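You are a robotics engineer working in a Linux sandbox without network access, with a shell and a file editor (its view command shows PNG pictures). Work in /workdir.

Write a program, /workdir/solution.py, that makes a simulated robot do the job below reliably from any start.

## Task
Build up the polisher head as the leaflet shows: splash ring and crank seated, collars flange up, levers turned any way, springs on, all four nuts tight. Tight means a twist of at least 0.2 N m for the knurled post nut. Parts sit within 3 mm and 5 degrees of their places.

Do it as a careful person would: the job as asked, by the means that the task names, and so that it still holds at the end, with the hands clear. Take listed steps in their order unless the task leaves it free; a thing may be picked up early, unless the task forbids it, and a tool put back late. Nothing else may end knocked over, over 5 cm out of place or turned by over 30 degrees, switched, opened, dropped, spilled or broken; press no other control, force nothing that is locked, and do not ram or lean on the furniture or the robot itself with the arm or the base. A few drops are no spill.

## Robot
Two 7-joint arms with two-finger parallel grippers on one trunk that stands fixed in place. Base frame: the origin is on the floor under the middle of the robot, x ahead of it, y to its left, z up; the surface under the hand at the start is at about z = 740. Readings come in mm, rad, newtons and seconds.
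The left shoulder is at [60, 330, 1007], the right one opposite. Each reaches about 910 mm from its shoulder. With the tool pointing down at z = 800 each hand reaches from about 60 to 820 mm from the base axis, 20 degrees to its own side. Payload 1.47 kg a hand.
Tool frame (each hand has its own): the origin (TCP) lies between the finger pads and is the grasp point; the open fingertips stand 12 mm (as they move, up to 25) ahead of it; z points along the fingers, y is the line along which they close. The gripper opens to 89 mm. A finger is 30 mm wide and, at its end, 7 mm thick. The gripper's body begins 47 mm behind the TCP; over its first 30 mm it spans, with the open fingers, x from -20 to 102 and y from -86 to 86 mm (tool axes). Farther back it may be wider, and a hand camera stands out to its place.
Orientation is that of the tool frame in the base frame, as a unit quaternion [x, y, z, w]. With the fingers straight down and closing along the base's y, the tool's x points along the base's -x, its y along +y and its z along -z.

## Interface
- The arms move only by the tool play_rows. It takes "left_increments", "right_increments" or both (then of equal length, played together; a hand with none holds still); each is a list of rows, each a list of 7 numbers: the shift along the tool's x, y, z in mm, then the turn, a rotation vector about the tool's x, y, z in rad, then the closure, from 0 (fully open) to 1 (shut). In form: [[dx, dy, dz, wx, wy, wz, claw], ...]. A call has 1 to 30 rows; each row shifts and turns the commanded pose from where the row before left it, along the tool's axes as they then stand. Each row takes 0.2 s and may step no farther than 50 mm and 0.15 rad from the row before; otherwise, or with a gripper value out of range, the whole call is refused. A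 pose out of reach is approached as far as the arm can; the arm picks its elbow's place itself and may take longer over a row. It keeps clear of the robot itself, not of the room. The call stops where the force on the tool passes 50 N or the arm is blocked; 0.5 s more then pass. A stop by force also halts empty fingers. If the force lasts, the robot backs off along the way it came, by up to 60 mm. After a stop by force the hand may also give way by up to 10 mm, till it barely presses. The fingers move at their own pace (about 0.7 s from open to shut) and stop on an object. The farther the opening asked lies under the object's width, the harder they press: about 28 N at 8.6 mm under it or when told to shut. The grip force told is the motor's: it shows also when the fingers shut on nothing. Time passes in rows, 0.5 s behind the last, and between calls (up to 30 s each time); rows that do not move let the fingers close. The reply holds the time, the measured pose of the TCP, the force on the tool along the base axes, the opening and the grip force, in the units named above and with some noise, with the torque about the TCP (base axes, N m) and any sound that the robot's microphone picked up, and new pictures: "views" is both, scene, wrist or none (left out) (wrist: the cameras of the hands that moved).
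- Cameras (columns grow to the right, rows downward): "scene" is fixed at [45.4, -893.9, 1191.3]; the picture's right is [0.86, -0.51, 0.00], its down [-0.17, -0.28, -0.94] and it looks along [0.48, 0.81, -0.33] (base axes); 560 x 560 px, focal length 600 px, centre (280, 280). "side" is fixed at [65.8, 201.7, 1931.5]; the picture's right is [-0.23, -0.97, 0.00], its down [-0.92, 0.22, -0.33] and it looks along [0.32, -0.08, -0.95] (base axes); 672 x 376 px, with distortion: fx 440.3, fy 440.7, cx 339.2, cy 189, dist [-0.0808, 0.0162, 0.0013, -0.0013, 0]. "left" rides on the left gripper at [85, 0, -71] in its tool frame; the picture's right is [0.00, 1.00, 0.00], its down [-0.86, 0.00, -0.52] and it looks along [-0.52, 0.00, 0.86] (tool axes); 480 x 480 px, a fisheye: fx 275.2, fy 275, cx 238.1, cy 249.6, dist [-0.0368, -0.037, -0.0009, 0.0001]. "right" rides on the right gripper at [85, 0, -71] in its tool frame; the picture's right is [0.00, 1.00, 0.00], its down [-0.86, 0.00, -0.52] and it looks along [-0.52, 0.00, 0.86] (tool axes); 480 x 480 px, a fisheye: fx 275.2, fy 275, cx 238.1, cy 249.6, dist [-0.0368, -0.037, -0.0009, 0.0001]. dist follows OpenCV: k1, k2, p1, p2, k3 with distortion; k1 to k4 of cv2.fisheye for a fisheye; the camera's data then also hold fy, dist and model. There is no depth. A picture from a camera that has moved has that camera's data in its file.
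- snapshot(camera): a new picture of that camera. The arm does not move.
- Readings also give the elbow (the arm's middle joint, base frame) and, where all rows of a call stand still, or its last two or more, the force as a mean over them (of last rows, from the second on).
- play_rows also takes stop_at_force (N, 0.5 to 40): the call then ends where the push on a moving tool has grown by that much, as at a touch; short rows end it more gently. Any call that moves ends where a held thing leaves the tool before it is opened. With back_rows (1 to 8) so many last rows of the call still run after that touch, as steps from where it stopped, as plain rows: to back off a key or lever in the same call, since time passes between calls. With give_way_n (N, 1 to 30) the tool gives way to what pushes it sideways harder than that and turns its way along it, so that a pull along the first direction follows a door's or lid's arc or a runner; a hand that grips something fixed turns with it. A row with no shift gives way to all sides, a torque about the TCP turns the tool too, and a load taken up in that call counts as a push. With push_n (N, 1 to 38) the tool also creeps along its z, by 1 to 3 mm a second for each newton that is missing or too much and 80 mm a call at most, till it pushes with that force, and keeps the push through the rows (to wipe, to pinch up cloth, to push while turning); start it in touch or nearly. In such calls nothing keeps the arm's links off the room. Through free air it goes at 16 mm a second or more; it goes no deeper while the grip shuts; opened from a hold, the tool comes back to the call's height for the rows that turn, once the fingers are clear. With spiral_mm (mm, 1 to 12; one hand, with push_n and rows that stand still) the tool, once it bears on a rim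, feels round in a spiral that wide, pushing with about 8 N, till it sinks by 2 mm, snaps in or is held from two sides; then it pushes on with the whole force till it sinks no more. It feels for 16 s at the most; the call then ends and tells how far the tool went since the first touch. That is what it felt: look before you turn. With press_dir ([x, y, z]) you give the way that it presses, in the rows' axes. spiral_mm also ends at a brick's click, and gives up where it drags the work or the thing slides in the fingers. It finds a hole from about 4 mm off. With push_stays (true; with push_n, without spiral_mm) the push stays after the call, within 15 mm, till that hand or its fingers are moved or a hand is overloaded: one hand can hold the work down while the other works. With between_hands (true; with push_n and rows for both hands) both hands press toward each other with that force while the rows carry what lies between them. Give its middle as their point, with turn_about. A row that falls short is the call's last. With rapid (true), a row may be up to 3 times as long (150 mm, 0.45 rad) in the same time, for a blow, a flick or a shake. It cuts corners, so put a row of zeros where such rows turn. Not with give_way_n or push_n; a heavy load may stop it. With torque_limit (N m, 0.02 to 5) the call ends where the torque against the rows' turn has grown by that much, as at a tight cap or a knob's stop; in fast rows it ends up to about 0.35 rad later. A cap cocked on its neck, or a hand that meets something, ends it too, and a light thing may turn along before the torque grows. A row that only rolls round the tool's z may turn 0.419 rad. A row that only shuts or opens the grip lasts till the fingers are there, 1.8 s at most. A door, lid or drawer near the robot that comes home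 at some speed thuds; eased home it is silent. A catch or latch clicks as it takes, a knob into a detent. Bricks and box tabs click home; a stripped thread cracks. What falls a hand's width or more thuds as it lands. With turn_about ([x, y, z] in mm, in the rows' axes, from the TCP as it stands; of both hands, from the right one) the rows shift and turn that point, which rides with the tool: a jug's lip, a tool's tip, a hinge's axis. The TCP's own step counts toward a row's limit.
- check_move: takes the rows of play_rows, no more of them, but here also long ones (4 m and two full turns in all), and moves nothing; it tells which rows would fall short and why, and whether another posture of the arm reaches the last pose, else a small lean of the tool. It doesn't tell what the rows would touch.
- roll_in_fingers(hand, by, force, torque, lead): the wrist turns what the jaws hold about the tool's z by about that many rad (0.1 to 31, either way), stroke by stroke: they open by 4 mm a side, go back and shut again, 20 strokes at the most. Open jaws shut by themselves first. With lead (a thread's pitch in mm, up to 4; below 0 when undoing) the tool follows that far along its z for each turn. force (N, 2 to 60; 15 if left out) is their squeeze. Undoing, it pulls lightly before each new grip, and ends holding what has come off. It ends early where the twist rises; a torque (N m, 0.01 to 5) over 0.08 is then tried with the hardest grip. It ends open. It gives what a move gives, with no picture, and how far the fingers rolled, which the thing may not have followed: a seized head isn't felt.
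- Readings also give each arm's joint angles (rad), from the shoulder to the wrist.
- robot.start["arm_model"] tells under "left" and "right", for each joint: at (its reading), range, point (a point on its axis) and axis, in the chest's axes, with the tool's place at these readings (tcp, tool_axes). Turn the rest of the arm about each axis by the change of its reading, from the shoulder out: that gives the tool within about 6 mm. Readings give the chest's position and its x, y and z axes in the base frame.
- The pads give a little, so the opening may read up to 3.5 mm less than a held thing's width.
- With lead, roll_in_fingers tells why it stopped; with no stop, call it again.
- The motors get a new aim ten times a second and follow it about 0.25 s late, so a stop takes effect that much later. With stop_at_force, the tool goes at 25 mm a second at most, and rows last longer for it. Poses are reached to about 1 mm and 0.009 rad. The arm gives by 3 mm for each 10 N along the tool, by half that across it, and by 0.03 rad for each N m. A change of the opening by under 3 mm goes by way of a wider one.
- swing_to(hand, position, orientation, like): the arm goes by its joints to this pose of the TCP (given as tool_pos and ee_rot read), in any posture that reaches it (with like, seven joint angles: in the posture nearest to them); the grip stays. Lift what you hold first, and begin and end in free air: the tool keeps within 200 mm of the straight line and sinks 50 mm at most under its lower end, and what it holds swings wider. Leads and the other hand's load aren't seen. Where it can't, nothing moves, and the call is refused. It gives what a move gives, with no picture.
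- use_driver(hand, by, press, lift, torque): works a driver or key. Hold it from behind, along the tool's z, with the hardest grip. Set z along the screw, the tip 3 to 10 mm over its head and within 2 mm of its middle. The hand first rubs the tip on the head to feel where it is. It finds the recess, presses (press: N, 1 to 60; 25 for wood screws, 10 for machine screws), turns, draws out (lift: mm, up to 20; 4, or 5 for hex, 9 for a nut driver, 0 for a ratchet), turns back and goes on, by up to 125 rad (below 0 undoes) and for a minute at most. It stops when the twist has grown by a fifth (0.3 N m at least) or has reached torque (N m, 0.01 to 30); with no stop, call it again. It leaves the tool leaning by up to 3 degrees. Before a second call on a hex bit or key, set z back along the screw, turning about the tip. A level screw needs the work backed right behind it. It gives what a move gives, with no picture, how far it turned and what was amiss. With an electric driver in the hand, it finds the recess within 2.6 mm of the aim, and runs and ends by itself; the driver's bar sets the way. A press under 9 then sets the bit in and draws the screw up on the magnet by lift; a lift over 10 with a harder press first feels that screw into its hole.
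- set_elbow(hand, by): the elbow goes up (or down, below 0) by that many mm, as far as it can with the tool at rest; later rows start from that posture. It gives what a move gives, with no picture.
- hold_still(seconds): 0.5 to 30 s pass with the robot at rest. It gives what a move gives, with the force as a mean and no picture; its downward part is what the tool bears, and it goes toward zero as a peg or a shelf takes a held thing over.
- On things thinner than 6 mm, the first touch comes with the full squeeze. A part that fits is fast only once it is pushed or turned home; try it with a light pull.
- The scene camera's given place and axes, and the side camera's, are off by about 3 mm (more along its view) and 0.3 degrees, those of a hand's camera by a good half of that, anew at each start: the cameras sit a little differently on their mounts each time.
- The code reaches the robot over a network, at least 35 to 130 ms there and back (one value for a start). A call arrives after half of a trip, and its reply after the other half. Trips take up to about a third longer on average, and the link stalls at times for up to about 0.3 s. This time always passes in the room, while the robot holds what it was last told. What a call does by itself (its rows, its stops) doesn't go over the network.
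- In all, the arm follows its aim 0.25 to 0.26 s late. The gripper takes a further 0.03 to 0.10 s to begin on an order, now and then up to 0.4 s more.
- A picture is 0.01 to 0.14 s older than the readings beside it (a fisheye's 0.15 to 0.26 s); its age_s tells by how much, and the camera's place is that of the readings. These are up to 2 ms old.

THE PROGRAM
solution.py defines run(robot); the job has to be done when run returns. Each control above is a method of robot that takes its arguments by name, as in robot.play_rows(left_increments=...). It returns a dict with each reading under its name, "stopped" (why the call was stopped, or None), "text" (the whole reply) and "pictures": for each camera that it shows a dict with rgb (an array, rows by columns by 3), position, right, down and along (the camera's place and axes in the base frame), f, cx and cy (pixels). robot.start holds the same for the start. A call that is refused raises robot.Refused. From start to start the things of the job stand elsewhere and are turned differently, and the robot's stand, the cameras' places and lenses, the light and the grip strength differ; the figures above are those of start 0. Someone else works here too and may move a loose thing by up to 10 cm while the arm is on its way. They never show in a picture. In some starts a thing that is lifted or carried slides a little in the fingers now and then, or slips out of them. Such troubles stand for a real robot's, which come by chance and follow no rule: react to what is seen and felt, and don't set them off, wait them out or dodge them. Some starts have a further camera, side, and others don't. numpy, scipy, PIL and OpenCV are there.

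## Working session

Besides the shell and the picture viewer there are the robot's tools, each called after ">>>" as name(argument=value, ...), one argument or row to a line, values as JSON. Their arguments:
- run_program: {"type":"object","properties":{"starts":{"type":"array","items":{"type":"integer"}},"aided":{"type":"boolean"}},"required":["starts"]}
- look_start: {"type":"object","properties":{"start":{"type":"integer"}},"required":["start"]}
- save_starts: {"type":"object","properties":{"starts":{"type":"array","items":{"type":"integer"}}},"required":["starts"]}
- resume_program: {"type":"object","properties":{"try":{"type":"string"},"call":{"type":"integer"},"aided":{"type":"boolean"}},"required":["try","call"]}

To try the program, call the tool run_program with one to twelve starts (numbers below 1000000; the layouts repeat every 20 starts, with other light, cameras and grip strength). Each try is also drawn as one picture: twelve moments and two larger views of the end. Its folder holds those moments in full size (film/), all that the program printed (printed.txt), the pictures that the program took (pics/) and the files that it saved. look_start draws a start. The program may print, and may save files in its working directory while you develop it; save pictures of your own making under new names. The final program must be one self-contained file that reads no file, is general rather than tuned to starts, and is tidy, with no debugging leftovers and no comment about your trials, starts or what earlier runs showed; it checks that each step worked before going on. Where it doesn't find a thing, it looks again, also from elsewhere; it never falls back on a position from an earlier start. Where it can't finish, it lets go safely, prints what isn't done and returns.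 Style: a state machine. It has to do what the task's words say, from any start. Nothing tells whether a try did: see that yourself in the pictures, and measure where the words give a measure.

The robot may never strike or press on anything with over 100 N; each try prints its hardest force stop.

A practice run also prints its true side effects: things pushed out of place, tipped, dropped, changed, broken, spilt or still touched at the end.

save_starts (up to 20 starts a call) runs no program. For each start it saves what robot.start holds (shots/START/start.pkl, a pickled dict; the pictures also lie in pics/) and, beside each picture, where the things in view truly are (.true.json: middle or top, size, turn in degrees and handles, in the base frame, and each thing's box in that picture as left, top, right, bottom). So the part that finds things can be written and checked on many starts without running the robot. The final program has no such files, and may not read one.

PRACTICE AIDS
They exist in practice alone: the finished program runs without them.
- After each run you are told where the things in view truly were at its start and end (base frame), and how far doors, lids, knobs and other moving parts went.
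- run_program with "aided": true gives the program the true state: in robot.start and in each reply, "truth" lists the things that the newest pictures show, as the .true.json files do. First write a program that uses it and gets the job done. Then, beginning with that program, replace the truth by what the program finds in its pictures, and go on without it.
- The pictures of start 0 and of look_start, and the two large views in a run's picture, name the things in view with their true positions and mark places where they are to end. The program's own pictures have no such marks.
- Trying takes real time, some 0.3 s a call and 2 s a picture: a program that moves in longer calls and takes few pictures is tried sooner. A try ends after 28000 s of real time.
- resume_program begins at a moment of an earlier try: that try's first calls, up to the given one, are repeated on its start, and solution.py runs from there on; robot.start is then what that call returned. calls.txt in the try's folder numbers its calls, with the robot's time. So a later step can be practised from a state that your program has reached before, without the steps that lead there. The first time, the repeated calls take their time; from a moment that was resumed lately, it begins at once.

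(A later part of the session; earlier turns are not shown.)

```bash
cd /workdir; ls runs | tail -15; ls runs/026_start115 runs/026_start115/film; cat src/a_base.py src/b_view.py
```

```text
025_start93
025_start95
025_start97
026_start100
026_start101
026_start103
026_start106
026_start107
026_start109
026_start110
026_start113
026_start114
026_start115
026_start117
026_start119
runs/026_start115:
calls.txt
film
film.png
log.pkl
pics
printed.txt
solution.py
trace.txt

runs/026_start115/film:
00_0s.png
01_46s.png
02_88s.png
03_145s.png
04_209s.png
05_300s.png
06_416s.png
07_576s.png
08_750s.png
09_927s.png
10_1085s.png
11_1252s.png
"""Builds up the polisher head: ring, crank, collars, levers, springs, nuts.

Lengths are in mm, angles in degrees unless named otherwise, and poses are in the base frame.
"""
import contextlib
import functools
import itertools
from dataclasses import dataclass

import cv2
import numpy as np
from scipy.optimize import least_squares
from scipy.spatial import ConvexHull, cKDTree
from scipy.spatial.transform import Rotation

# Dimensions of the bench and the fixtures on it.
BENCH = 740.0
PLATE_TOP, PLATE_HALF = 786.0, 113.0
BOSS_TOP, BOSS_RADIUS, STUB_TOP = 792.0, 48.0, 802.0
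POST_TIP, POST_OFFSET, POST_RADIUS = 866.5, 94.0, 6.0
STRIP_TOP, STRIP_HALF = 752.0, (25.0, 135.0)
PEG_TOP, PEG_RADIUS, PEG_OFFSETS = 768.0, 5.0, (-105.0, -35.0, 35.0, 105.0)
LEAFLET_HALF, LEAFLET_DEPTH, LEAFLET_HEIGHT = 212.0, 170.0, 295.0

UP = np.array([0.0, 0.0, 1.0])
DOWN = np.diag([-1.0, 1.0, -1.0])


# ---------------------------------------------------------------- geometry

def turn(axis, degrees):
    """Rotation matrix about 'x', 'y' or 'z'."""
    return Rotation.from_euler(axis, degrees, degrees=True).as_matrix()


def unit(v):
    v = np.asarray(v, float)
    return v / (np.linalg.norm(v, axis=-1, keepdims=True) + 1e-12)


def heading(v):
    return float(np.degrees(np.arctan2(v[1], v[0])))


def wrap(degrees):
    return (degrees + 180.0) % 360.0 - 180.0


def angle_between(a, b):
    return float(np.degrees(np.arccos(np.clip(unit(a) @ unit(b), -1.0, 1.0))))


def tipped(a, b):
    """The least rotation that takes direction a to direction b."""
    return Rotation.from_rotvec(unit(np.cross(a, b)) * angle_between(a, b), degrees=True).as_matrix()


def flat_distance(a, b):
    return float(np.hypot(a[0] - b[0], a[1] - b[1]))


class Pose:
    """A position p and a rotation R."""

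    def __init__(self, p=(0.0, 0.0, 0.0), R=None):
        self.p = np.array(p, float)
        self.R = np.eye(3) if R is None else np.array(R, float)

    def __matmul__(self, other):
        return Pose(self.apply(other.p), self.R @ other.R)

    def apply(self, points):
        return np.asarray(points, float) @ self.R.T + self.p

    def local(self, points):
        return (np.asarray(points, float) - self.p) @ self.R

    def inverse(self):
        return Pose(-self.p @ self.R, self.R.T)

    def shifted(self, by):
        return Pose(self.p + by, self.R)

    def backed(self, distance):
        """A tool pose drawn back along its fingers."""
        return self.shifted(-distance * self.R[:, 2])

    def at_height(self, z):
        return Pose([self.p[0], self.p[1], z], self.R)

    @property
    def tilt(self):
        return angle_between(self.R[:, 2], UP)

    @property
    def yaw(self):
        return heading(self.R[:, 0])


def circle(radius, z, count=48, centre=(0.0, 0.0)):
    """Points and tangents of a level circle."""
    a = (np.arange(count) + 0.5) * 2 * np.pi / count
    points = np.stack([centre[0] + radius * np.cos(a), centre[1] + radius * np.sin(a), np.full(count, z)], 1)
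    return points, np.stack([-np.sin(a), np.cos(a), np.zeros(count)], 1)


def segment(a, b, count):
    """Points and tangents of a straight edge."""
    return np.linspace(a, b, count), np.tile(unit(np.subtract(b, a)), (count, 1))


def joined(*curves):
    return tuple(np.concatenate(column) for column in zip(*curves))


def box_corners(half_x, half_y, z0, z1):
    return np.array(list(itertools.product((-half_x, half_x), (-half_y, half_y), (z0, z1))))


def drum_corners(radius, z0, z1, centre=(0.0, 0.0)):
    return np.concatenate([circle(1.04 * radius, z, 12, centre)[0] for z in (z0, z1)])


def sheet(corner, side_a, side_b, step):
    """A grid of points on a parallelogram."""
    a, b = (np.linspace(0, 1, int(np.linalg.norm(side) / step) + 2)[:, None] * side for side in (side_a, side_b))
    return (np.asarray(corner) + a[:, None] + b).reshape(-1, 3)


def block(half_x, half_y, z0, z1, step):
    """A grid of points on the top and the sides of a box."""
    x, y, z = np.diag([2 * half_x, 2 * half_y, z0 - z1])
    corner = np.array([-half_x, -half_y, z1])
    return np.concatenate([sheet(corner + offset, a, b, step)
                           for offset, a, b in ((0, x, y), (0, x, z), (y, x, z), (0, y, z), (x, y, z))])


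def pin(radius, z0, z1, centre):
    """Points on an upright pin."""
    return np.concatenate([circle(radius, z, 8, centre)[0] for z in np.arange(z1, z0, -4.0)])


# ---------------------------------------------------------------- pictures

def ramp(value, low, high):
    return np.clip((value - low) / (high - low), 0.0, 1.0)


def lookup(image, uv, interpolation=cv2.INTER_LINEAR):
    """Samples an image at an array of pixel positions; outside it reads zero."""
    flat = np.ascontiguousarray(uv, np.float32).reshape(-1, 2)
    padded = np.concatenate([flat, np.zeros((-len(flat) % 1024, 2), np.float32)]).reshape(-1, 1024, 2)
    values = cv2.remap(image, padded, None, interpolation)
    return values.reshape((-1,) + image.shape[2:])[:len(flat)].reshape(uv.shape[:-1] + image.shape[2:])


def grown(mask, pixels):
    return cv2.dilate(np.uint8(mask), cv2.getStructuringElement(cv2.MORPH_ELLIPSE, (2 * pixels + 1,) * 2)) > 0


def fingertip(gap):
    """How far the fingertips stand ahead of the TCP at this opening."""
    return float(np.interp(gap, [0, 20, 40, 56, 70, 80, 89], [24.5, 24.6, 23.5, 21.6, 18.8, 15.8, 12.0]))


class View:
    """A hand camera's fisheye picture, with its colours sorted against the green mat."""

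    def __init__(self, picture, tool, gap, mount_error=(0.0, 0.0, 0.0)):
        self.rgb = picture["rgb"]
        self.tool, self.gap = tool, gap
        u, _, vt = np.linalg.svd(np.array([picture["right"], picture["down"], picture["along"]], float).T)
        self.pose = Pose(np.array(picture["position"], float) + tool.R @ mount_error, u @ vt)
        self.focal = np.array([picture["f"], picture.get("fy", picture["f"])], np.float32)
        self.centre = np.array([picture["cx"], picture["cy"]], np.float32)
        self.dist = [float(k) for k in picture["dist"]]

    def _spread(self, theta):
        k, t2 = self.dist, np.minimum(theta * theta, 1.4)
        return 1 + t2 * (k[0] + t2 * (k[1] + t2 * (k[2] + t2 * k[3])))

    def pixels(self, q):
        """The pixels of points given in the camera's frame."""
        r = np.sqrt(q[..., 0] ** 2 + q[..., 1] ** 2) + 1e-6
        theta = np.arctan2(r, q[..., 2])
        return q[..., :2] * (theta * self._spread(theta) / r)[..., None] * self.focal + self.centre

    def project(self, points):
        return self.pixels(self.pose.local(points))

    def point_at(self, uv, z):
        """Where the ray through a pixel is at height z (one height or several)."""
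        offset = (np.asarray(uv) - self.centre) / self.focal
        theta = radius = np.linalg.norm(offset)
        for _ in range(8):
            theta = radius / self._spread(theta)
        ray = self.pose.R @ np.r_[unit(offset) * np.sin(theta), np.cos(theta)]
        return self.pose.p + np.multiply.outer((z - self.pose.p[2]) / min(ray[2], -1e-3), ray)

    def mask_of(self, bodies, grow=0):
        """The pixels that convex bodies, each given by its corners, cover."""
        mask = np.zeros(self.rgb.shape[:2], np.uint8)
        for corners in bodies:
            triangles = corners[ConvexHull(corners).simplices]
            steps = int(np.ptp(corners, axis=0).max() / 25) + 1
            outlines = np.linspace(triangles, np.roll(triangles, -1, 1), steps, endpoint=False, axis=2)
            for outline in np.round(self.project(outlines)).astype(np.int32):
                cv2.fillPoly(mask, [outline.reshape(-1, 2)], 1)
        return grown(mask, grow)

    def lit(self):
        """1 inside the lens circle and above the gripper's body."""
        rows, columns = np.indices(self.rgb.shape[:2]) - self.centre[::-1, None, None]
        return np.float32((np.hypot(columns, rows) < 0.97 * self.focal[0]) & (rows < 0.55 * self.focal[1]))

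    def fingers(self, grow):
        half, tip = self.gap / 2, fingertip(self.gap)
        return self.mask_of([self.tool.apply(box_corners(half_x, (y1 - y0) / 2, z0, z1) + [0, side * (half + (y0 + y1) / 2), 0])
                             for side in (-1, 1) for half_x, y0, y1, z0, z1 in (
                                 (15, 0, 7.5, tip - 40, tip - 0.5), (11, 0, 15, tip - 52, tip - 10),
                                 (11, 0, 45, tip - 64, tip - 45))], grow)

    def clear(self):
        """1 where the room is seen: inside the lens circle and not behind the gripper."""
        return self.lit * ~self.fingers(2)

    def _tints(self):
        """Log ratios of red and of blue to green, less those of the mat."""
        rgb = cv2.GaussianBlur(np.float32(self.rgb), (0, 0), 0.5) + 4
        red, blue = np.log(rgb[..., 0] / rgb[..., 1]), np.log(rgb[..., 2] / rgb[..., 1])
        green = (red < -0.25) & (blue < 0.05) & (blue > -0.35) & (rgb[..., 1] > 45) & (self.clear > 0)
        mat = [np.median(c[green]) for c in (red, blue)] if green.sum() > 300 else [-0.46, -0.13]
        return red - mat[0], blue - mat[1]

    def colour(self, name):
        """How much each pixel looks like mat, grey, wood, brass or blue (0 to 1)."""
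        red, blue = self._tints
        cool = blue - 0.37 * red
        if name == "mat":
            return (1 - ramp(red, 0.1, 0.3)) * (1 - ramp(np.abs(blue), 0.1, 0.22))
        if name == "grey":
            return ramp(red, 0.08, 0.34) * ramp(cool, -0.2, -0.1) * (1 - ramp(cool, 0.14, 0.26))
        if name == "blue":
            return ramp(cool, 0.12, 0.36)
        brass = 1 - ramp(blue - 0.14 * ramp(np.float32(self.rgb[..., 1]), 215, 250), -0.3, -0.14)
        return brass if name == "brass" else ramp(red, 0.3, 0.5) * (1 - ramp(cool, -0.2, -0.1)) * (1 - brass)

    def evidence(self, name, within=1.0):
        """From -1 (not that colour) to 1 (that colour); 0 where nothing can be told."""
        return np.float32((2 * self.colour(name) - 1) * self.clear * within)

    def changes(self, earlier, landmarks):
        """From -1 (as in an earlier view from the same place) to 1 (changed); three landmarks line the two up."""
        warp = cv2.getAffineTransform(np.float32(earlier.project(landmarks)), np.float32(self.project(landmarks)))
        now, then = (np.log(cv2.GaussianBlur(np.float32(view.rgb), (0, 0), 0.8) + 20) for view in (self, earlier))
        change = now - cv2.warpAffine(then, warp, now.shape[1::-1], borderMode=cv2.BORDER_REPLICATE)
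        change -= np.median(change[self.clear > 0], axis=0)
        return np.float32((2 * ramp(np.maximum(change, -0.6 * change).max(2), 0.06, 0.2) - 1) * self.clear)

    def slopes(self):
        """The structure tensor (xx, xy, yy) of the picture's brightness steps."""
        image = cv2.GaussianBlur(np.sqrt(np.float32(self.rgb)), (0, 0), 0.6)
        dx, dy = (cv2.Scharr(image, -1, *order, scale=1 / 32) for order in ((1, 0), (0, 1)))
        return np.stack([(a * b).sum(2) for a, b in ((dx, dx), (dx, dy), (dy, dy))], -1)

    def find_edges(self, points, tangents, reach):
        """Looks across the projected curve for the strongest colour step near each of its points.

        Returns the pixels found, the directions searched and the strength of each step.
        """
        uv = self.project(points)
        along = unit(self.project(points + 0.1 * tangents) - uv)
        across = np.stack([along[:, 1], -along[:, 0]], 1)
        steps = np.arange(-reach - 1, reach + 1.01, 0.5)
        profile = lookup(np.float32(self.rgb), uv[:, None] + across[:, None] * steps[:, None], cv2.INTER_CUBIC)
        slope, steps = np.linalg.norm(profile[:, 2:] - profile[:, :-2], axis=2), steps[1:-1]
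        best = np.argmax((slope * np.exp(-0.5 * (steps / reach) ** 2))[:, 1:-1], 1) + 1
        before, peak, after = (slope[np.arange(len(best)), best + i] for i in (-1, 0, 1))
        shift = steps[best] + 0.5 * np.clip(0.5 * (before - after) / np.minimum(before - 2 * peak + after, -1e-6), -1, 1)
        return uv + across * shift[:, None], across, peak


def fit_edges(views, curves, start, sigma, reaches=(4, 3, 2, 2), masked=True):
    """Adjusts parameters until model curves lie on the edges in the pictures.

    curves(x, view) gives the points and tangents; sigma says how far each parameter is expected
    to be from start. Returns the parameters and the share of points that lie on an edge.
    """
    start = x = np.array(start, float)
    share = 0.0
    for reach in reaches:
        found = []
        for view in views:
            points, tangents = curves(x, view)
            uv, across, strength = view.find_edges(points, tangents, reach)
            seen = lookup(view.clear, uv) > 0.5 if masked else np.ones(len(uv), bool)
            found.append((view, uv, across, ramp(strength, 4, 14) * seen, seen))

        def misses(x):
            return np.concatenate([((v.project(curves(x, v)[0]) - uv) * across).sum(1) for v, uv, across, _, _ in found])

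        weight = np.concatenate([f[3] for f in found])
        x = least_squares(lambda x: np.r_[misses(x) * weight, 0.5 * (x - start) / sigma], x,
                          loss="soft_l1", f_scale=0.3, x_scale=sigma, max_nfev=12).x
        seen = np.concatenate([f[4] for f in found])
        share = float(((np.abs(misses(x)) < 1.0) & (weight > 0.4)).sum() / max(seen.sum(), 0.4 * len(seen)))
    return x, share
```

```bash
cd /workdir; cat src/c_fixtures.py src/d_parts.py
```

```text
# ---------------------------------------------------------------- finding the fixtures

def mount_error(views):
    """How far a hand camera sits from its stated place (tool axes), from the open fingers' outline."""
    points, tangents = joined(*[segment(*np.array(ends) * [1, side, 1], count) for side in (-1, 1) for ends, count in (
        (((11, 44.35, 10.8), (-11, 44.35, 10.8)), 14),
        (((-14.6, 44.35, 8), (-14.6, 44.35, -16)), 14),
        (((15, 47.3, 10.5), (15, 50.3, 10.5)), 10),
        (((15, 51.8, 10), (15, 51.8, 3)), 10))])

    def curves(x, view):
        return view.tool.apply(points - x), tangents @ view.tool.R.T

    return fit_edges(views, curves, np.zeros(3), np.full(3, 3.0), reaches=(9, 7, 4, 2, 2), masked=False)


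class Chart:
    """The bench seen from straight above, at one height."""

    CELL = 4.0
    X, Y = np.meshgrid(np.arange(120.0, 1000.0, CELL), np.arange(-800.0, 900.0, CELL), indexing="ij")

    def __init__(self, views, z, colours):
        """Each colour's layer runs from -1 (not shown there) to 1 (shown); it is 0 where no view sees."""
        self.points = np.stack([self.X, self.Y, np.full_like(self.X, z)], -1)
        shown, seen = dict.fromkeys(colours, 0.0), 0.01
        for view in views:
            uv, weight = view.project(self.points), unit(view.pose.p - self.points)[..., 2] ** 4
            seen = seen + weight * lookup(view.clear, uv)
            for colour in colours:
                shown[colour] = shown[colour] + weight * lookup(view.evidence(colour), uv)
        self.layers = {colour: np.float32(shown[colour] / seen) for colour in colours}

    def best_match(self, stencils, reach, yaws, allowed=True):
        """The level pose at which stencils {colour: weight(x, y)} fit best, and how well (-1 to 1)."""
        cells = int(reach / self.CELL)
        offsets = self.CELL * np.stack(np.mgrid[-cells:cells + 1, -cells:cells + 1], -1)
        best = (None, -np.inf)
        for yaw in yaws:
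            x, y = np.moveaxis(offsets @ turn("z", yaw)[:2, :2], -1, 0)
            kernels = {colour: np.float32(stencil(x, y)) for colour, stencil in stencils.items()}
            score = sum(cv2.filter2D(self.layers[colour], -1, kernel / kernel.sum(), borderType=cv2.BORDER_CONSTANT)
                        for colour, kernel in kernels.items()) * allowed / len(kernels)
            cell = np.unravel_index(np.argmax(score), score.shape)
            if score[cell] > best[1]:
                best = (Pose(self.points[cell], turn("z", yaw)), float(score[cell]))
        return best


def band(value, low, high):
    return (value > low) & (value < high)


def find_plate(views):
    """The plate's pose (at the middle of its top), to a few mm."""
    def edge(x, y):
        return np.maximum(np.abs(x), np.abs(y)) - PLATE_HALF

    pose, score = Chart(views, PLATE_TOP, ("grey", "mat")).best_match(
        {"grey": lambda x, y: band(edge(x, y), -40, 0), "mat": lambda x, y: band(edge(x, y), 0, 15)},
        190, np.arange(-45, 45, 3.0))
    return pose if score > 0.5 else None


def refine_plate(views, plate):
    """The plate's exact pose from its four edges; None if they are not where expected."""
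    def curves(x, _):
        half = PLATE_HALF + x[3]
        points, tangents = joined(*[segment(*np.array([[half, -70, 0], [half, 70, 0]]) @ turn("z", a), 30)
                                    for a in (0, 90, 180, 270)])
        R = turn("z", x[2])
        return points @ R.T + [x[0], x[1], PLATE_TOP], tangents @ R.T

    x, share = fit_edges(views, curves, [*plate.p[:2], plate.yaw, 0], [5, 5, 3, 0.5], reaches=(9, 5, 3, 2))
    return Pose([x[0], x[1], PLATE_TOP], turn("z", x[2])) if share > 0.5 else None


def find_strip(views):
    """The wooden peg strip's pose (at the middle of its top); None if there is none."""
    def edge(x, y):
        return np.maximum(np.abs(x) - STRIP_HALF[0], np.abs(y) - STRIP_HALF[1])

    strip, score = Chart(views, STRIP_TOP, ("wood", "mat")).best_match(
        {"wood": lambda x, y: edge(x, y) < 0, "mat": lambda x, y: band(edge(x, y), 0, 15)}, 160, np.arange(-90, 90, 3.0))
    if score < 0.4:
        return None

    def curves(x, view):
        pose, parts = Pose([x[0], x[1], STRIP_TOP], turn("z", x[2])), []
        eye = Pose(strip.p, strip.R).local(view.pose.p)
        for axis, side in itertools.product((0, 1), (-1, 1)):
            ends = np.zeros((2, 3))
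            ends[:, axis], ends[:, 1 - axis] = side * STRIP_HALF[axis], np.array([-0.9, 0.9]) * STRIP_HALF[1 - axis]
            ends[:, 2] = BENCH - STRIP_TOP if side * eye[axis] > STRIP_HALF[axis] else 0
            parts.append(segment(*pose.apply(ends), 24 - 14 * axis))
        return joined(*parts)

    near = sorted(views, key=lambda v: np.linalg.norm(v.pose.p - strip.p))[:3]
    x, _ = fit_edges(near, curves, [*strip.p[:2], strip.yaw], [3, 3, 1.5], reaches=(5, 3, 2))
    return Pose([x[0], x[1], STRIP_TOP], turn("z", x[2]))


def find_leaflet(chart, plate):
    """The pose of the middle of the leaflet's lower edge, x pointing behind it; None if there is none."""
    pose, score = chart.best_match(
        {"grey": lambda x, y: band(x, 0, 16) & (np.abs(y) < LEAFLET_HALF),
         "mat": lambda x, y: band(x, -16, 0) & (np.abs(y) < LEAFLET_HALF)
         | band(x, -16, 20) & band(np.abs(y) - LEAFLET_HALF, 8, 50)},
        280, np.arange(-30, 30, 1.0), chart.X > plate.p[0] + PLATE_HALF)
    return pose if score > 0.4 else None


def find_outline(chart):
    """The corners of the green mat."""
    _, labels, stats, _ = cv2.connectedComponentsWithStats(np.uint8(chart.layers["mat"] > 0.5), connectivity=4)
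    points = chart.points[labels == 1 + np.argmax(stats[1:, cv2.CC_STAT_AREA])]
    return points[ConvexHull(points[:, :2]).vertices]


# ---------------------------------------------------------------- the parts

def lathe(profile, step, frame=Pose()):
    """Points, normals and areas on the surface that a profile of (radius, z) corners sweeps about z."""
    bands = []
    for (r0, z0), (r1, z1) in zip(profile, profile[1:]):
        length = np.hypot(r1 - r0, z1 - z0)
        rows = max(1, round(length / step))
        for t in (np.arange(rows) + 0.5) / rows:
            radius = r0 + t * (r1 - r0)
            count = max(6, int(2 * np.pi * radius / step))
            points, tangents = circle(radius, z0 + t * (z1 - z0), count)
            normals = (np.cross(tangents, UP) * (z0 - z1) + UP * (r1 - r0)) / length
            bands.append((frame.apply(points), normals @ frame.R.T, np.full(count, 2 * np.pi * radius * length / rows / count)))
    return joined(*bands)


def slab(half_x, half_y, half_z, step, frame):
    """Points, normals and areas on the faces of a box."""
    half, faces = np.array([half_x, half_y, half_z]), []
    for axis, side in itertools.product(range(3), (-1, 1)):
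        counts = np.maximum(1, np.round(2 * half / step)).astype(int)
        ticks = [[side * h] if i == axis else (2 * (np.arange(n) + 0.5) / n - 1) * h for i, (h, n) in enumerate(zip(half, counts))]
        points = np.array(list(itertools.product(*ticks)))
        faces.append((frame.apply(points), np.tile(side * frame.R[:, axis], (len(points), 1)),
                      np.full(len(points), 4 * half.prod() / half[axis] / len(points))))
    return joined(*faces)


def rim(radius, z, facing, centre=(0.0, 0.0)):
    """Points, tangents, face normals and lengths along a sharp circular edge of a face that looks up or down."""
    count = int(np.clip(4 * radius, 16, 90))
    points, tangents = circle(radius, z, count, centre)
    return points, tangents, np.tile(facing * UP, (count, 1)), np.full(count, 2 * np.pi * radius / count)


def flank(profile, frame=Pose()):
    """Axis points, directions, radii, flares and lengths along a round body whose two outlines show."""
    pieces = []
    for (r0, z0), (r1, z1) in zip(profile, profile[1:]):
        length = np.hypot(r1 - r0, z1 - z0)
        count = int(length / 2) + 1
        t = (np.arange(count) + 0.5) / count
        pieces.append((frame.apply(np.outer(z0 + t * (z1 - z0), UP)), np.tile(frame.R[:, 2], (count, 1)), r0 + t * (r1 - r0),
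                       np.full(count, (r1 - r0) / (z1 - z0)), np.full(count, length / count)))
    return joined(*pieces)


@dataclass(eq=False)
class Kind:
    """A kind of part. Its frame sits in the middle of its top face, with z up its bore."""

    name: str
    count: int
    colour: str
    mirrors: bool          # polished: faces that reflect the bench do not show its colour
    radius: float
    height: float
    skin: tuple            # surface points, normals, areas
    rims: tuple
    flanks: tuple
    bodies: list           # corners of convex pieces that cover it
    core: tuple            # bore, radius, bottom and top of the tube that hides the rest from view
    rests: list            # (roll, pitch) in which it may lie; the first is the upright one
    keyed: bool            # its turn about z shows
    seat: float            # height of its top face when assembled
    width: float           # between the fingers
    depth: float           # how far the fingertips reach below its top face


def round_kind(name, count, colour, mirrors, profile, step, rims, rests, seat, width, depth):
    """A part turned from a profile of (radius, z) corners, which runs outward along its top and down."""
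    radius, height = max(r for r, _ in profile), -min(z for _, z in profile)
    walls = [(a, b) for a, b in zip(profile, profile[1:]) if a[0] == b[0] and a[1] > b[1]]
    widest = next(wall for wall in walls if wall[0][0] == radius)
    return Kind(name, count, colour, mirrors, radius, height, lathe(profile, step), joined(*[rim(*r) for r in rims]),
                joined(*map(flank, walls)), [drum_corners(radius, -height, 0)],
                (profile[0][0], radius, widest[1][1], widest[0][1]), rests, False, seat, width, depth)


def ring_kind():
    ring = round_kind("splash ring", 1, "grey", False, [(50, -13), (86, -13), (86, 0), (90, 0), (90, -16), (50, -16)], 6.0,
                      [(90, 0, 1), (50, -13, 1), (90, -16, -1), (50, -16, -1)], [(0, 0)], PLATE_TOP + 16, 8.0, 11.0)
    ring.core = (0.0, 0.0, -1.0, 0.0)
    return ring


def crank_kind():
    throw = (7.0, 0.0)
    crank = round_kind("crank", 1, "brass", False, [(0, 0), (27.2, 0), (28, -0.8), (28, -15), (0, -15)], 2.8,
                       [(27.5, -0.4, 1), (5.6, 11.6, 1, throw), (27.5, -14.6, -1)],
                       [(0, 0), (0, 90), (0, 202.5)], BOSS_TOP + 15, 56.0, 9.0)
    points, normals, areas = lathe([(0, 12), (5.2, 12)], 1.5, Pose([*throw, 0]))
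    crank.skin = joined(crank.skin, (points, normals, -3 * areas))   # the steel pin counts against brass
    crank.rims = joined(crank.rims, rim(7, -15, -1))                 # the socket underneath
    centres, along, radii, flares, lengths = flank([(6, 11), (6, 0.5)], Pose([*throw, 0]))
    crank.flanks = joined(crank.flanks, (centres, along, radii, flares, 4 * lengths))
    crank.bodies.append(drum_corners(6, 0, 12, throw))
    crank.keyed = True
    return crank


HANDLE = Pose([10, 0, -6.5], turn("y", 83))
HANDLE_PROFILE = [(0, 50.5), (4.2, 48.5), (6.6, 44), (7.0, 39), (3.3, 10), (3.3, 2)]


def lever_kind():
    lever = round_kind("lever", 4, "grey", True, [(6.5, 0), (12, 0), (12, -18), (6.5, -18)], 2.2,
                       [(12, 0, 1), (6.5, 0, 1), (12, -18, -1), (6.5, -18, -1)],
                       [(0, 13), (0, 0), (0, -13)] + [(roll, 0) for roll in (-90, -60, -30, 30, 60, 90, 180)],
                       PLATE_TOP + 49, 24.0, 13.0)
    tab = Pose(R=turn("z", 151)) @ Pose([19, 0, -16.5])
    lever.skin = joined(lever.skin, lathe(HANDLE_PROFILE, 2.2, HANDLE), slab(7.4, 4.5, 1.5, 2.2, tab))
    lever.flanks = joined(lever.flanks, flank(HANDLE_PROFILE, HANDLE))
    lever.bodies += [HANDLE.apply(np.concatenate([circle(r + 0.5, z, 8)[0] for r, z in HANDLE_PROFILE])),
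                     tab.apply(box_corners(7.4, 4.5, -1.5, 1.5))]
    lever.keyed = True
    return lever


RING, CRANK, LEVER = ring_kind(), crank_kind(), lever_kind()
COLLAR = round_kind("collar", 4, "grey", True, [(6.5, 0), (16, 0), (16, -4), (13.3, -4), (13.3, -30), (6.5, -30)], 2.4,
                    [(16, 0, 1), (6.5, 0, 1), (13.3, -30, -1), (6.5, -30, -1)], [(0, 0), (0, 84), (0, 180)],
                    PLATE_TOP + 30, 32.0, 11.0)
SPRING = round_kind("spring", 4, "blue", False, [(7.5, 0), (10.2, 0), (10.2, -18), (7.5, -18), (7.5, 0)], 1.9,
                    [(10.2, -1, 1), (10.2, -17, -1)], [(0, 0), (0, 90)], LEVER.seat + 18, 21.0, 14.5)
NUT = round_kind("nut", 4, "brass", False, [(4.5, 0), (11.5, 0), (13.5, -2), (13.5, -16), (4.5, -16), (4.5, 0)], 2.1,
                 [(13.3, -2, 1), (4.5, 0, 1), (13.3, -14, -1), (4.5, -16, -1)], [(0, 0), (0, 90), (0, 180)], SPRING.seat + 16, 26.5, 12.5)
KINDS = [RING, CRANK, COLLAR, LEVER, SPRING, NUT]


@dataclass(eq=False)
class Part:
    kind: Kind
    pose: Pose
    seen_from: float = np.inf      # distance of the camera that measured the pose
    inspected: bool = False        # its tilt and height are known from two close views
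    failures: float = 0.0
    bad_grips: tuple = ()          # rotations of the tool with which it could not be picked up

    @property
    def points(self):
        return self.pose.apply(self.kind.skin[0])

    @property
    def bodies(self):
        return [self.pose.apply(corners) for corners in self.kind.bodies]


def turned_over(kind, pose):
    return pose @ Pose([0, 0, -kind.height], DOWN)


# ---------------------------------------------------------------- matching a part to pictures

EDGE_WEIGHT = 5.0      # mm² of matching colour that one mm of sharp edge is worth


def hidden(kind, points, rays):
    """Whether the part's core lies between these points and the camera."""
    bore, radius, bottom, top = kind.core
    climb = np.where(np.abs(rays[..., 2]) < 1e-4, 1e-4, rays[..., 2])
    a, b = (bottom + 0.3 - points[..., 2]) / climb, (top - 0.3 - points[..., 2]) / climb
    enter, leave = np.maximum(np.minimum(a, b), 0), np.maximum(a, b)
    x, y, dx, dy = points[..., 0], points[..., 1], rays[..., 0], rays[..., 1]
    nearest = np.clip(-(x * dx + y * dy) / (dx * dx + dy * dy + 1e-6), enter, leave)
    inmost, outmost = ((x + t * dx) ** 2 + (y + t * dy) ** 2 for t in (nearest, leave))
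    return (leave > enter) & (inmost < max(radius - 0.4, 0) ** 2) & (outmost > (bore + 0.4) ** 2)


def dot(a, b):
    return np.einsum("...i,...i->...", a, b)


class Matcher:
    """Scores many poses of one kind of part against one view, by its colour's area and by its edges."""

    def __init__(self, kind, view, evidence, near):
        self.kind, self.view, self.evidence = kind, view, evidence
        self.range = float(np.linalg.norm(view.pose.p - near))

    def _frames(self, P, R):
        """For each pose: the camera's place in the part's frame, and the part's axes in the camera's."""
        camera = self.view.pose
        return np.float32(np.einsum("hji,hj->hi", R, camera.p - P))[:, None], np.float32(R.transpose(0, 2, 1) @ camera.R)

    def shown(self, P, R, subset=slice(None)):
        """The pixels of the surface points and the area in which each shows the part's colour."""
        points, normals, areas = (np.float32(column[subset]) for column in self.kind.skin)
        eye, axes = self._frames(P, R)
        rays = eye - points
        squares = dot(rays, rays)
        rays /= np.sqrt(squares)[..., None]
        facing = np.maximum(dot(rays, normals), 0)
        weight = facing * areas * (self.range ** 2 / squares) * ~hidden(self.kind, points, rays)
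        if self.kind.mirrors:
            up = np.float32(R[:, 2])
            weight *= ramp(2 * facing * (up @ normals.T) - dot(rays, up[:, None]), -0.25, 0.1)
        return self.view.pixels((points - eye) @ axes), weight

    def colour_score(self, P, R, subset=slice(None)):
        uv, weight = self.shown(P, R, subset)
        return (weight * lookup(self.evidence, uv)).sum(1)

    def outline(self, P, R):
        """The pixels of the part's edges, their directions and the length that each stands for."""
        eye, axes = self._frames(P, R)
        points, tangents, normals, lengths = map(np.float32, self.kind.rims)
        weight = lengths * ramp(dot(unit(eye - points), normals), 0.0, 0.3)
        curves = [np.broadcast_arrays(points, tangents, weight[..., None])]
        centres, along, radii, flares, lengths = map(np.float32, self.kind.flanks)
        across = np.cross(along, unit(eye - centres))
        weight = 0.5 * lengths * np.linalg.norm(across, axis=-1)
        for side in (unit(across), -unit(across)):
            curves.append(np.broadcast_arrays(centres + radii[:, None] * side, along + flares[:, None] * side, weight[..., None]))
        points, tangents, weight = (np.concatenate(column, 1) for column in zip(*curves))
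        uv = self.view.pixels((points - eye) @ axes)
        heading = unit(self.view.pixels((points + 0.2 * tangents - eye) @ axes) - uv)
        return uv, heading, weight[..., 0] * ~hidden(self.kind, points, unit(eye - points)) * lookup(self.view.clear, uv)

    def edge_score(self, P, R):
        uv, along, weight = self.outline(P, R)
        xx, xy, yy = np.moveaxis(lookup(self.view.slopes, uv, cv2.INTER_CUBIC), -1, 0)
        dx, dy = along[..., 0], along[..., 1]
        step = np.sqrt(np.maximum(xx * dy * dy - 2 * xy * dx * dy + yy * dx * dx - 0.3 * (xx + yy), 0))
        return EDGE_WEIGHT * (weight * (step / (step + 0.8) - 0.15)).sum(1)

    def scorer(self, pose):
        """A score function for poses near this one."""
        points, normals, _ = self.kind.skin
        front = dot(unit(pose.local(self.view.pose.p) - points), normals) > -0.25
        terms = [self.edge_score]
        if self.evidence is not None:
            terms.append(functools.partial(self.colour_score, subset=front))
        return lambda P, R: sum(term(P, R) for term in terms)

    def sharpness(self, pose):
        """How clearly the part's edges show at this pose (0 to about 0.6)."""
        P, R = pose.p[None], pose.R[None]
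        return float(self.edge_score(P, R)[0] / EDGE_WEIGHT / (self.outline(P, R)[2].sum() + 1))

    def agreement(self, pose):
        """The share of the part that can be judged in this view, and how well its colour is found there (-1 to 1)."""
        uv, weight = self.shown(pose.p[None], pose.R[None])
        weight = np.maximum(weight, 0)
        judged = float((weight * lookup(np.float32(self.evidence != 0), uv)).sum())
        return judged / (float(weight.sum()) + 1e-6), float((weight * lookup(self.evidence, uv)).sum()) / (judged + 1e-6)


def part_matcher(kind, view, pose):
    """A matcher for a part in the fingers or on the head, where grey and polished things show no telling colour."""
    return Matcher(kind, view, view.evidence(kind.colour) if kind in (SPRING, NUT) else None, pose.p)


def refine(matchers, pose, sigma, axes=np.eye(3), stiffness=0.5, rounds=14):
    """Searches near a pose for the best match; returns the pose and its score.

    sigma gives the expected shifts (mm) along, and turns (degrees) about, the three axes; zero fixes one.
    """
    sigma = np.array(sigma, float)
    free = np.flatnonzero(sigma)
    scorers = [matcher.scorer(pose) for matcher in matchers]
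    random, batch = np.random.default_rng(0), 10 * len(free)

    def poses(x):
        full = np.zeros((len(x), 6))
        full[:, free] = x * sigma[free]
        return pose.p + full[:, :3] @ axes.T, Rotation.from_rotvec(full[:, 3:] @ axes.T, degrees=True).as_matrix() @ pose.R

    def scores(x):
        return sum(scorer(*poses(x)) for scorer in scorers) - stiffness * (x * x).sum(1)

    mean, spread = np.zeros(len(free)), np.eye(len(free))
    weights = np.log(batch // 4 + 0.5) - np.log(np.arange(batch // 4) + 1)
    weights /= weights.sum()
    for _ in range(rounds):
        steps = random.multivariate_normal(np.zeros(len(free)), spread, batch)
        steps[0] = 0
        best = steps[np.argsort(-scores(mean + steps))[:len(weights)]]
        mean, spread = mean + weights @ best, 0.45 * spread + 0.55 * (best.T * weights) @ best
    P, R = poses(mean[None])
    return Pose(P[0], R[0]), float(scores(mean[None])[0])


def shows(view, part):
    """Whether the view shows a part on the head where it should be."""
    kind, matcher = part.kind, part_matcher(part.kind, view, part.pose)
    sigma = [1, 1, 1.5, 1, 1, 0] if kind is RING else [0.5, 0.5, 1.5, 0, 0, 4 * kind.keyed]
    fits = [refine([matcher], part.pose.shifted(rise * UP), sigma, stiffness=1.0, rounds=10) for rise in (0, 4, 8, 12)]
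    pose, _ = max(fits, key=lambda fit: fit[1])
    return abs(pose.p[2] - part.pose.p[2]) < 3.5 and pose.tilt < 1.5 and matcher.sharpness(pose) > 0.15


def resting_poses(matcher, pixel, support):
    """Every way the part may lie on a support so that its coloured area is centred on this pixel."""
    kind, view = matcher.kind, matcher.view
    options = [(index, turn("z", yaw) @ turn("y", pitch) @ turn("x", roll))
               for index, (roll, pitch) in enumerate(kind.rests)
               for yaw in (range(0, 360, 15) if kind.keyed or pitch % 180 else [0])]
    R = np.array([rotation for _, rotation in options])
    heights = support - (R[:, 2] @ kind.skin[0].T).min(1)
    P = view.point_at(pixel, heights)
    weight = np.maximum(matcher.shown(P, R, slice(None, None, 3))[1], 0) + 1e-6
    centroids = np.einsum("hij,hj->hi", R, weight @ kind.skin[0][::3] / weight.sum(1, keepdims=True))
    return np.array([index for index, _ in options]), view.point_at(pixel, heights + centroids[:, 2]) - centroids, R


def identify(matchers, pixel, supports):
    """The best pose for a part seen round this pixel of the first view, and its score.

    One view only tells the resting poses apart; with more a lever may also lean on something.
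    """
    kind = matchers[0].kind
    rests, P, R = joined(*[resting_poses(matchers[0], pixel, z) for z in supports])
    if len(matchers) > 1:
        rests, P, R = joined(*[(rests, P + [x, y, 0], R) for x, y in itertools.product((-6, 0, 6), repeat=2)])
    rough = sum(matcher.colour_score(P, R, slice(None, None, 3)) for matcher in matchers)
    order = list(np.argsort(-rough))
    tried = {next(i for i in order if rests[i] == rest) for rest in [0, *list(dict.fromkeys(rests[order]))[:len(matchers) + 1]]}
    results = []
    for i in tried:
        yaw = 8 if kind.keyed or kind.rests[rests[i]][1] % 180 else 0
        sigma = [3, 3, 3, 10, 10, yaw] if kind is LEVER and len(matchers) > 1 else [3, 3, 0, 0, 0, yaw]
        pose, score = refine(matchers, Pose(P[i], R[i]), sigma, rounds=8 + 4 * len(matchers))
        results.append((pose, score * (1.0 if rests[i] == 0 else 0.9 if kind is LEVER or len(matchers) == 1 else 0.95)))
    return max(results, key=lambda result: result[1])


def locate(matchers, points):
    """The best pose, at any tilt, for a part that lies near one of these points."""
    kind, random = matchers[0].kind, np.random.default_rng()
    R = Rotation.from_quat(random.normal(size=(6000, 4))).as_matrix()
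    P = random.choice(points, len(R)) + random.normal(0, 4, (len(R), 3)) + R[:, :, 2] * kind.height / 2
    likely = np.argsort(-sum(matcher.colour_score(P, R, slice(None, None, 5)) for matcher in matchers))[:800]
    P, R = P[likely], R[likely]
    rough = sum(matcher.colour_score(P, R) + matcher.edge_score(P, R) for matcher in matchers)
    starts = [Pose(P[i], R[i]) for i in np.argsort(-rough)[:20]]
    for rounds in (12, 18):
        fits = [refine(matchers, pose, [2, 2, 2, 10, 10, 10 * kind.keyed], pose.R, rounds=rounds) for pose in starts]
        best, _ = max(fits, key=lambda fit: fit[1])
        starts = [best, turned_over(kind, best), turned_over(kind, best) @ Pose(R=turn("z", 180))]
    return best
```

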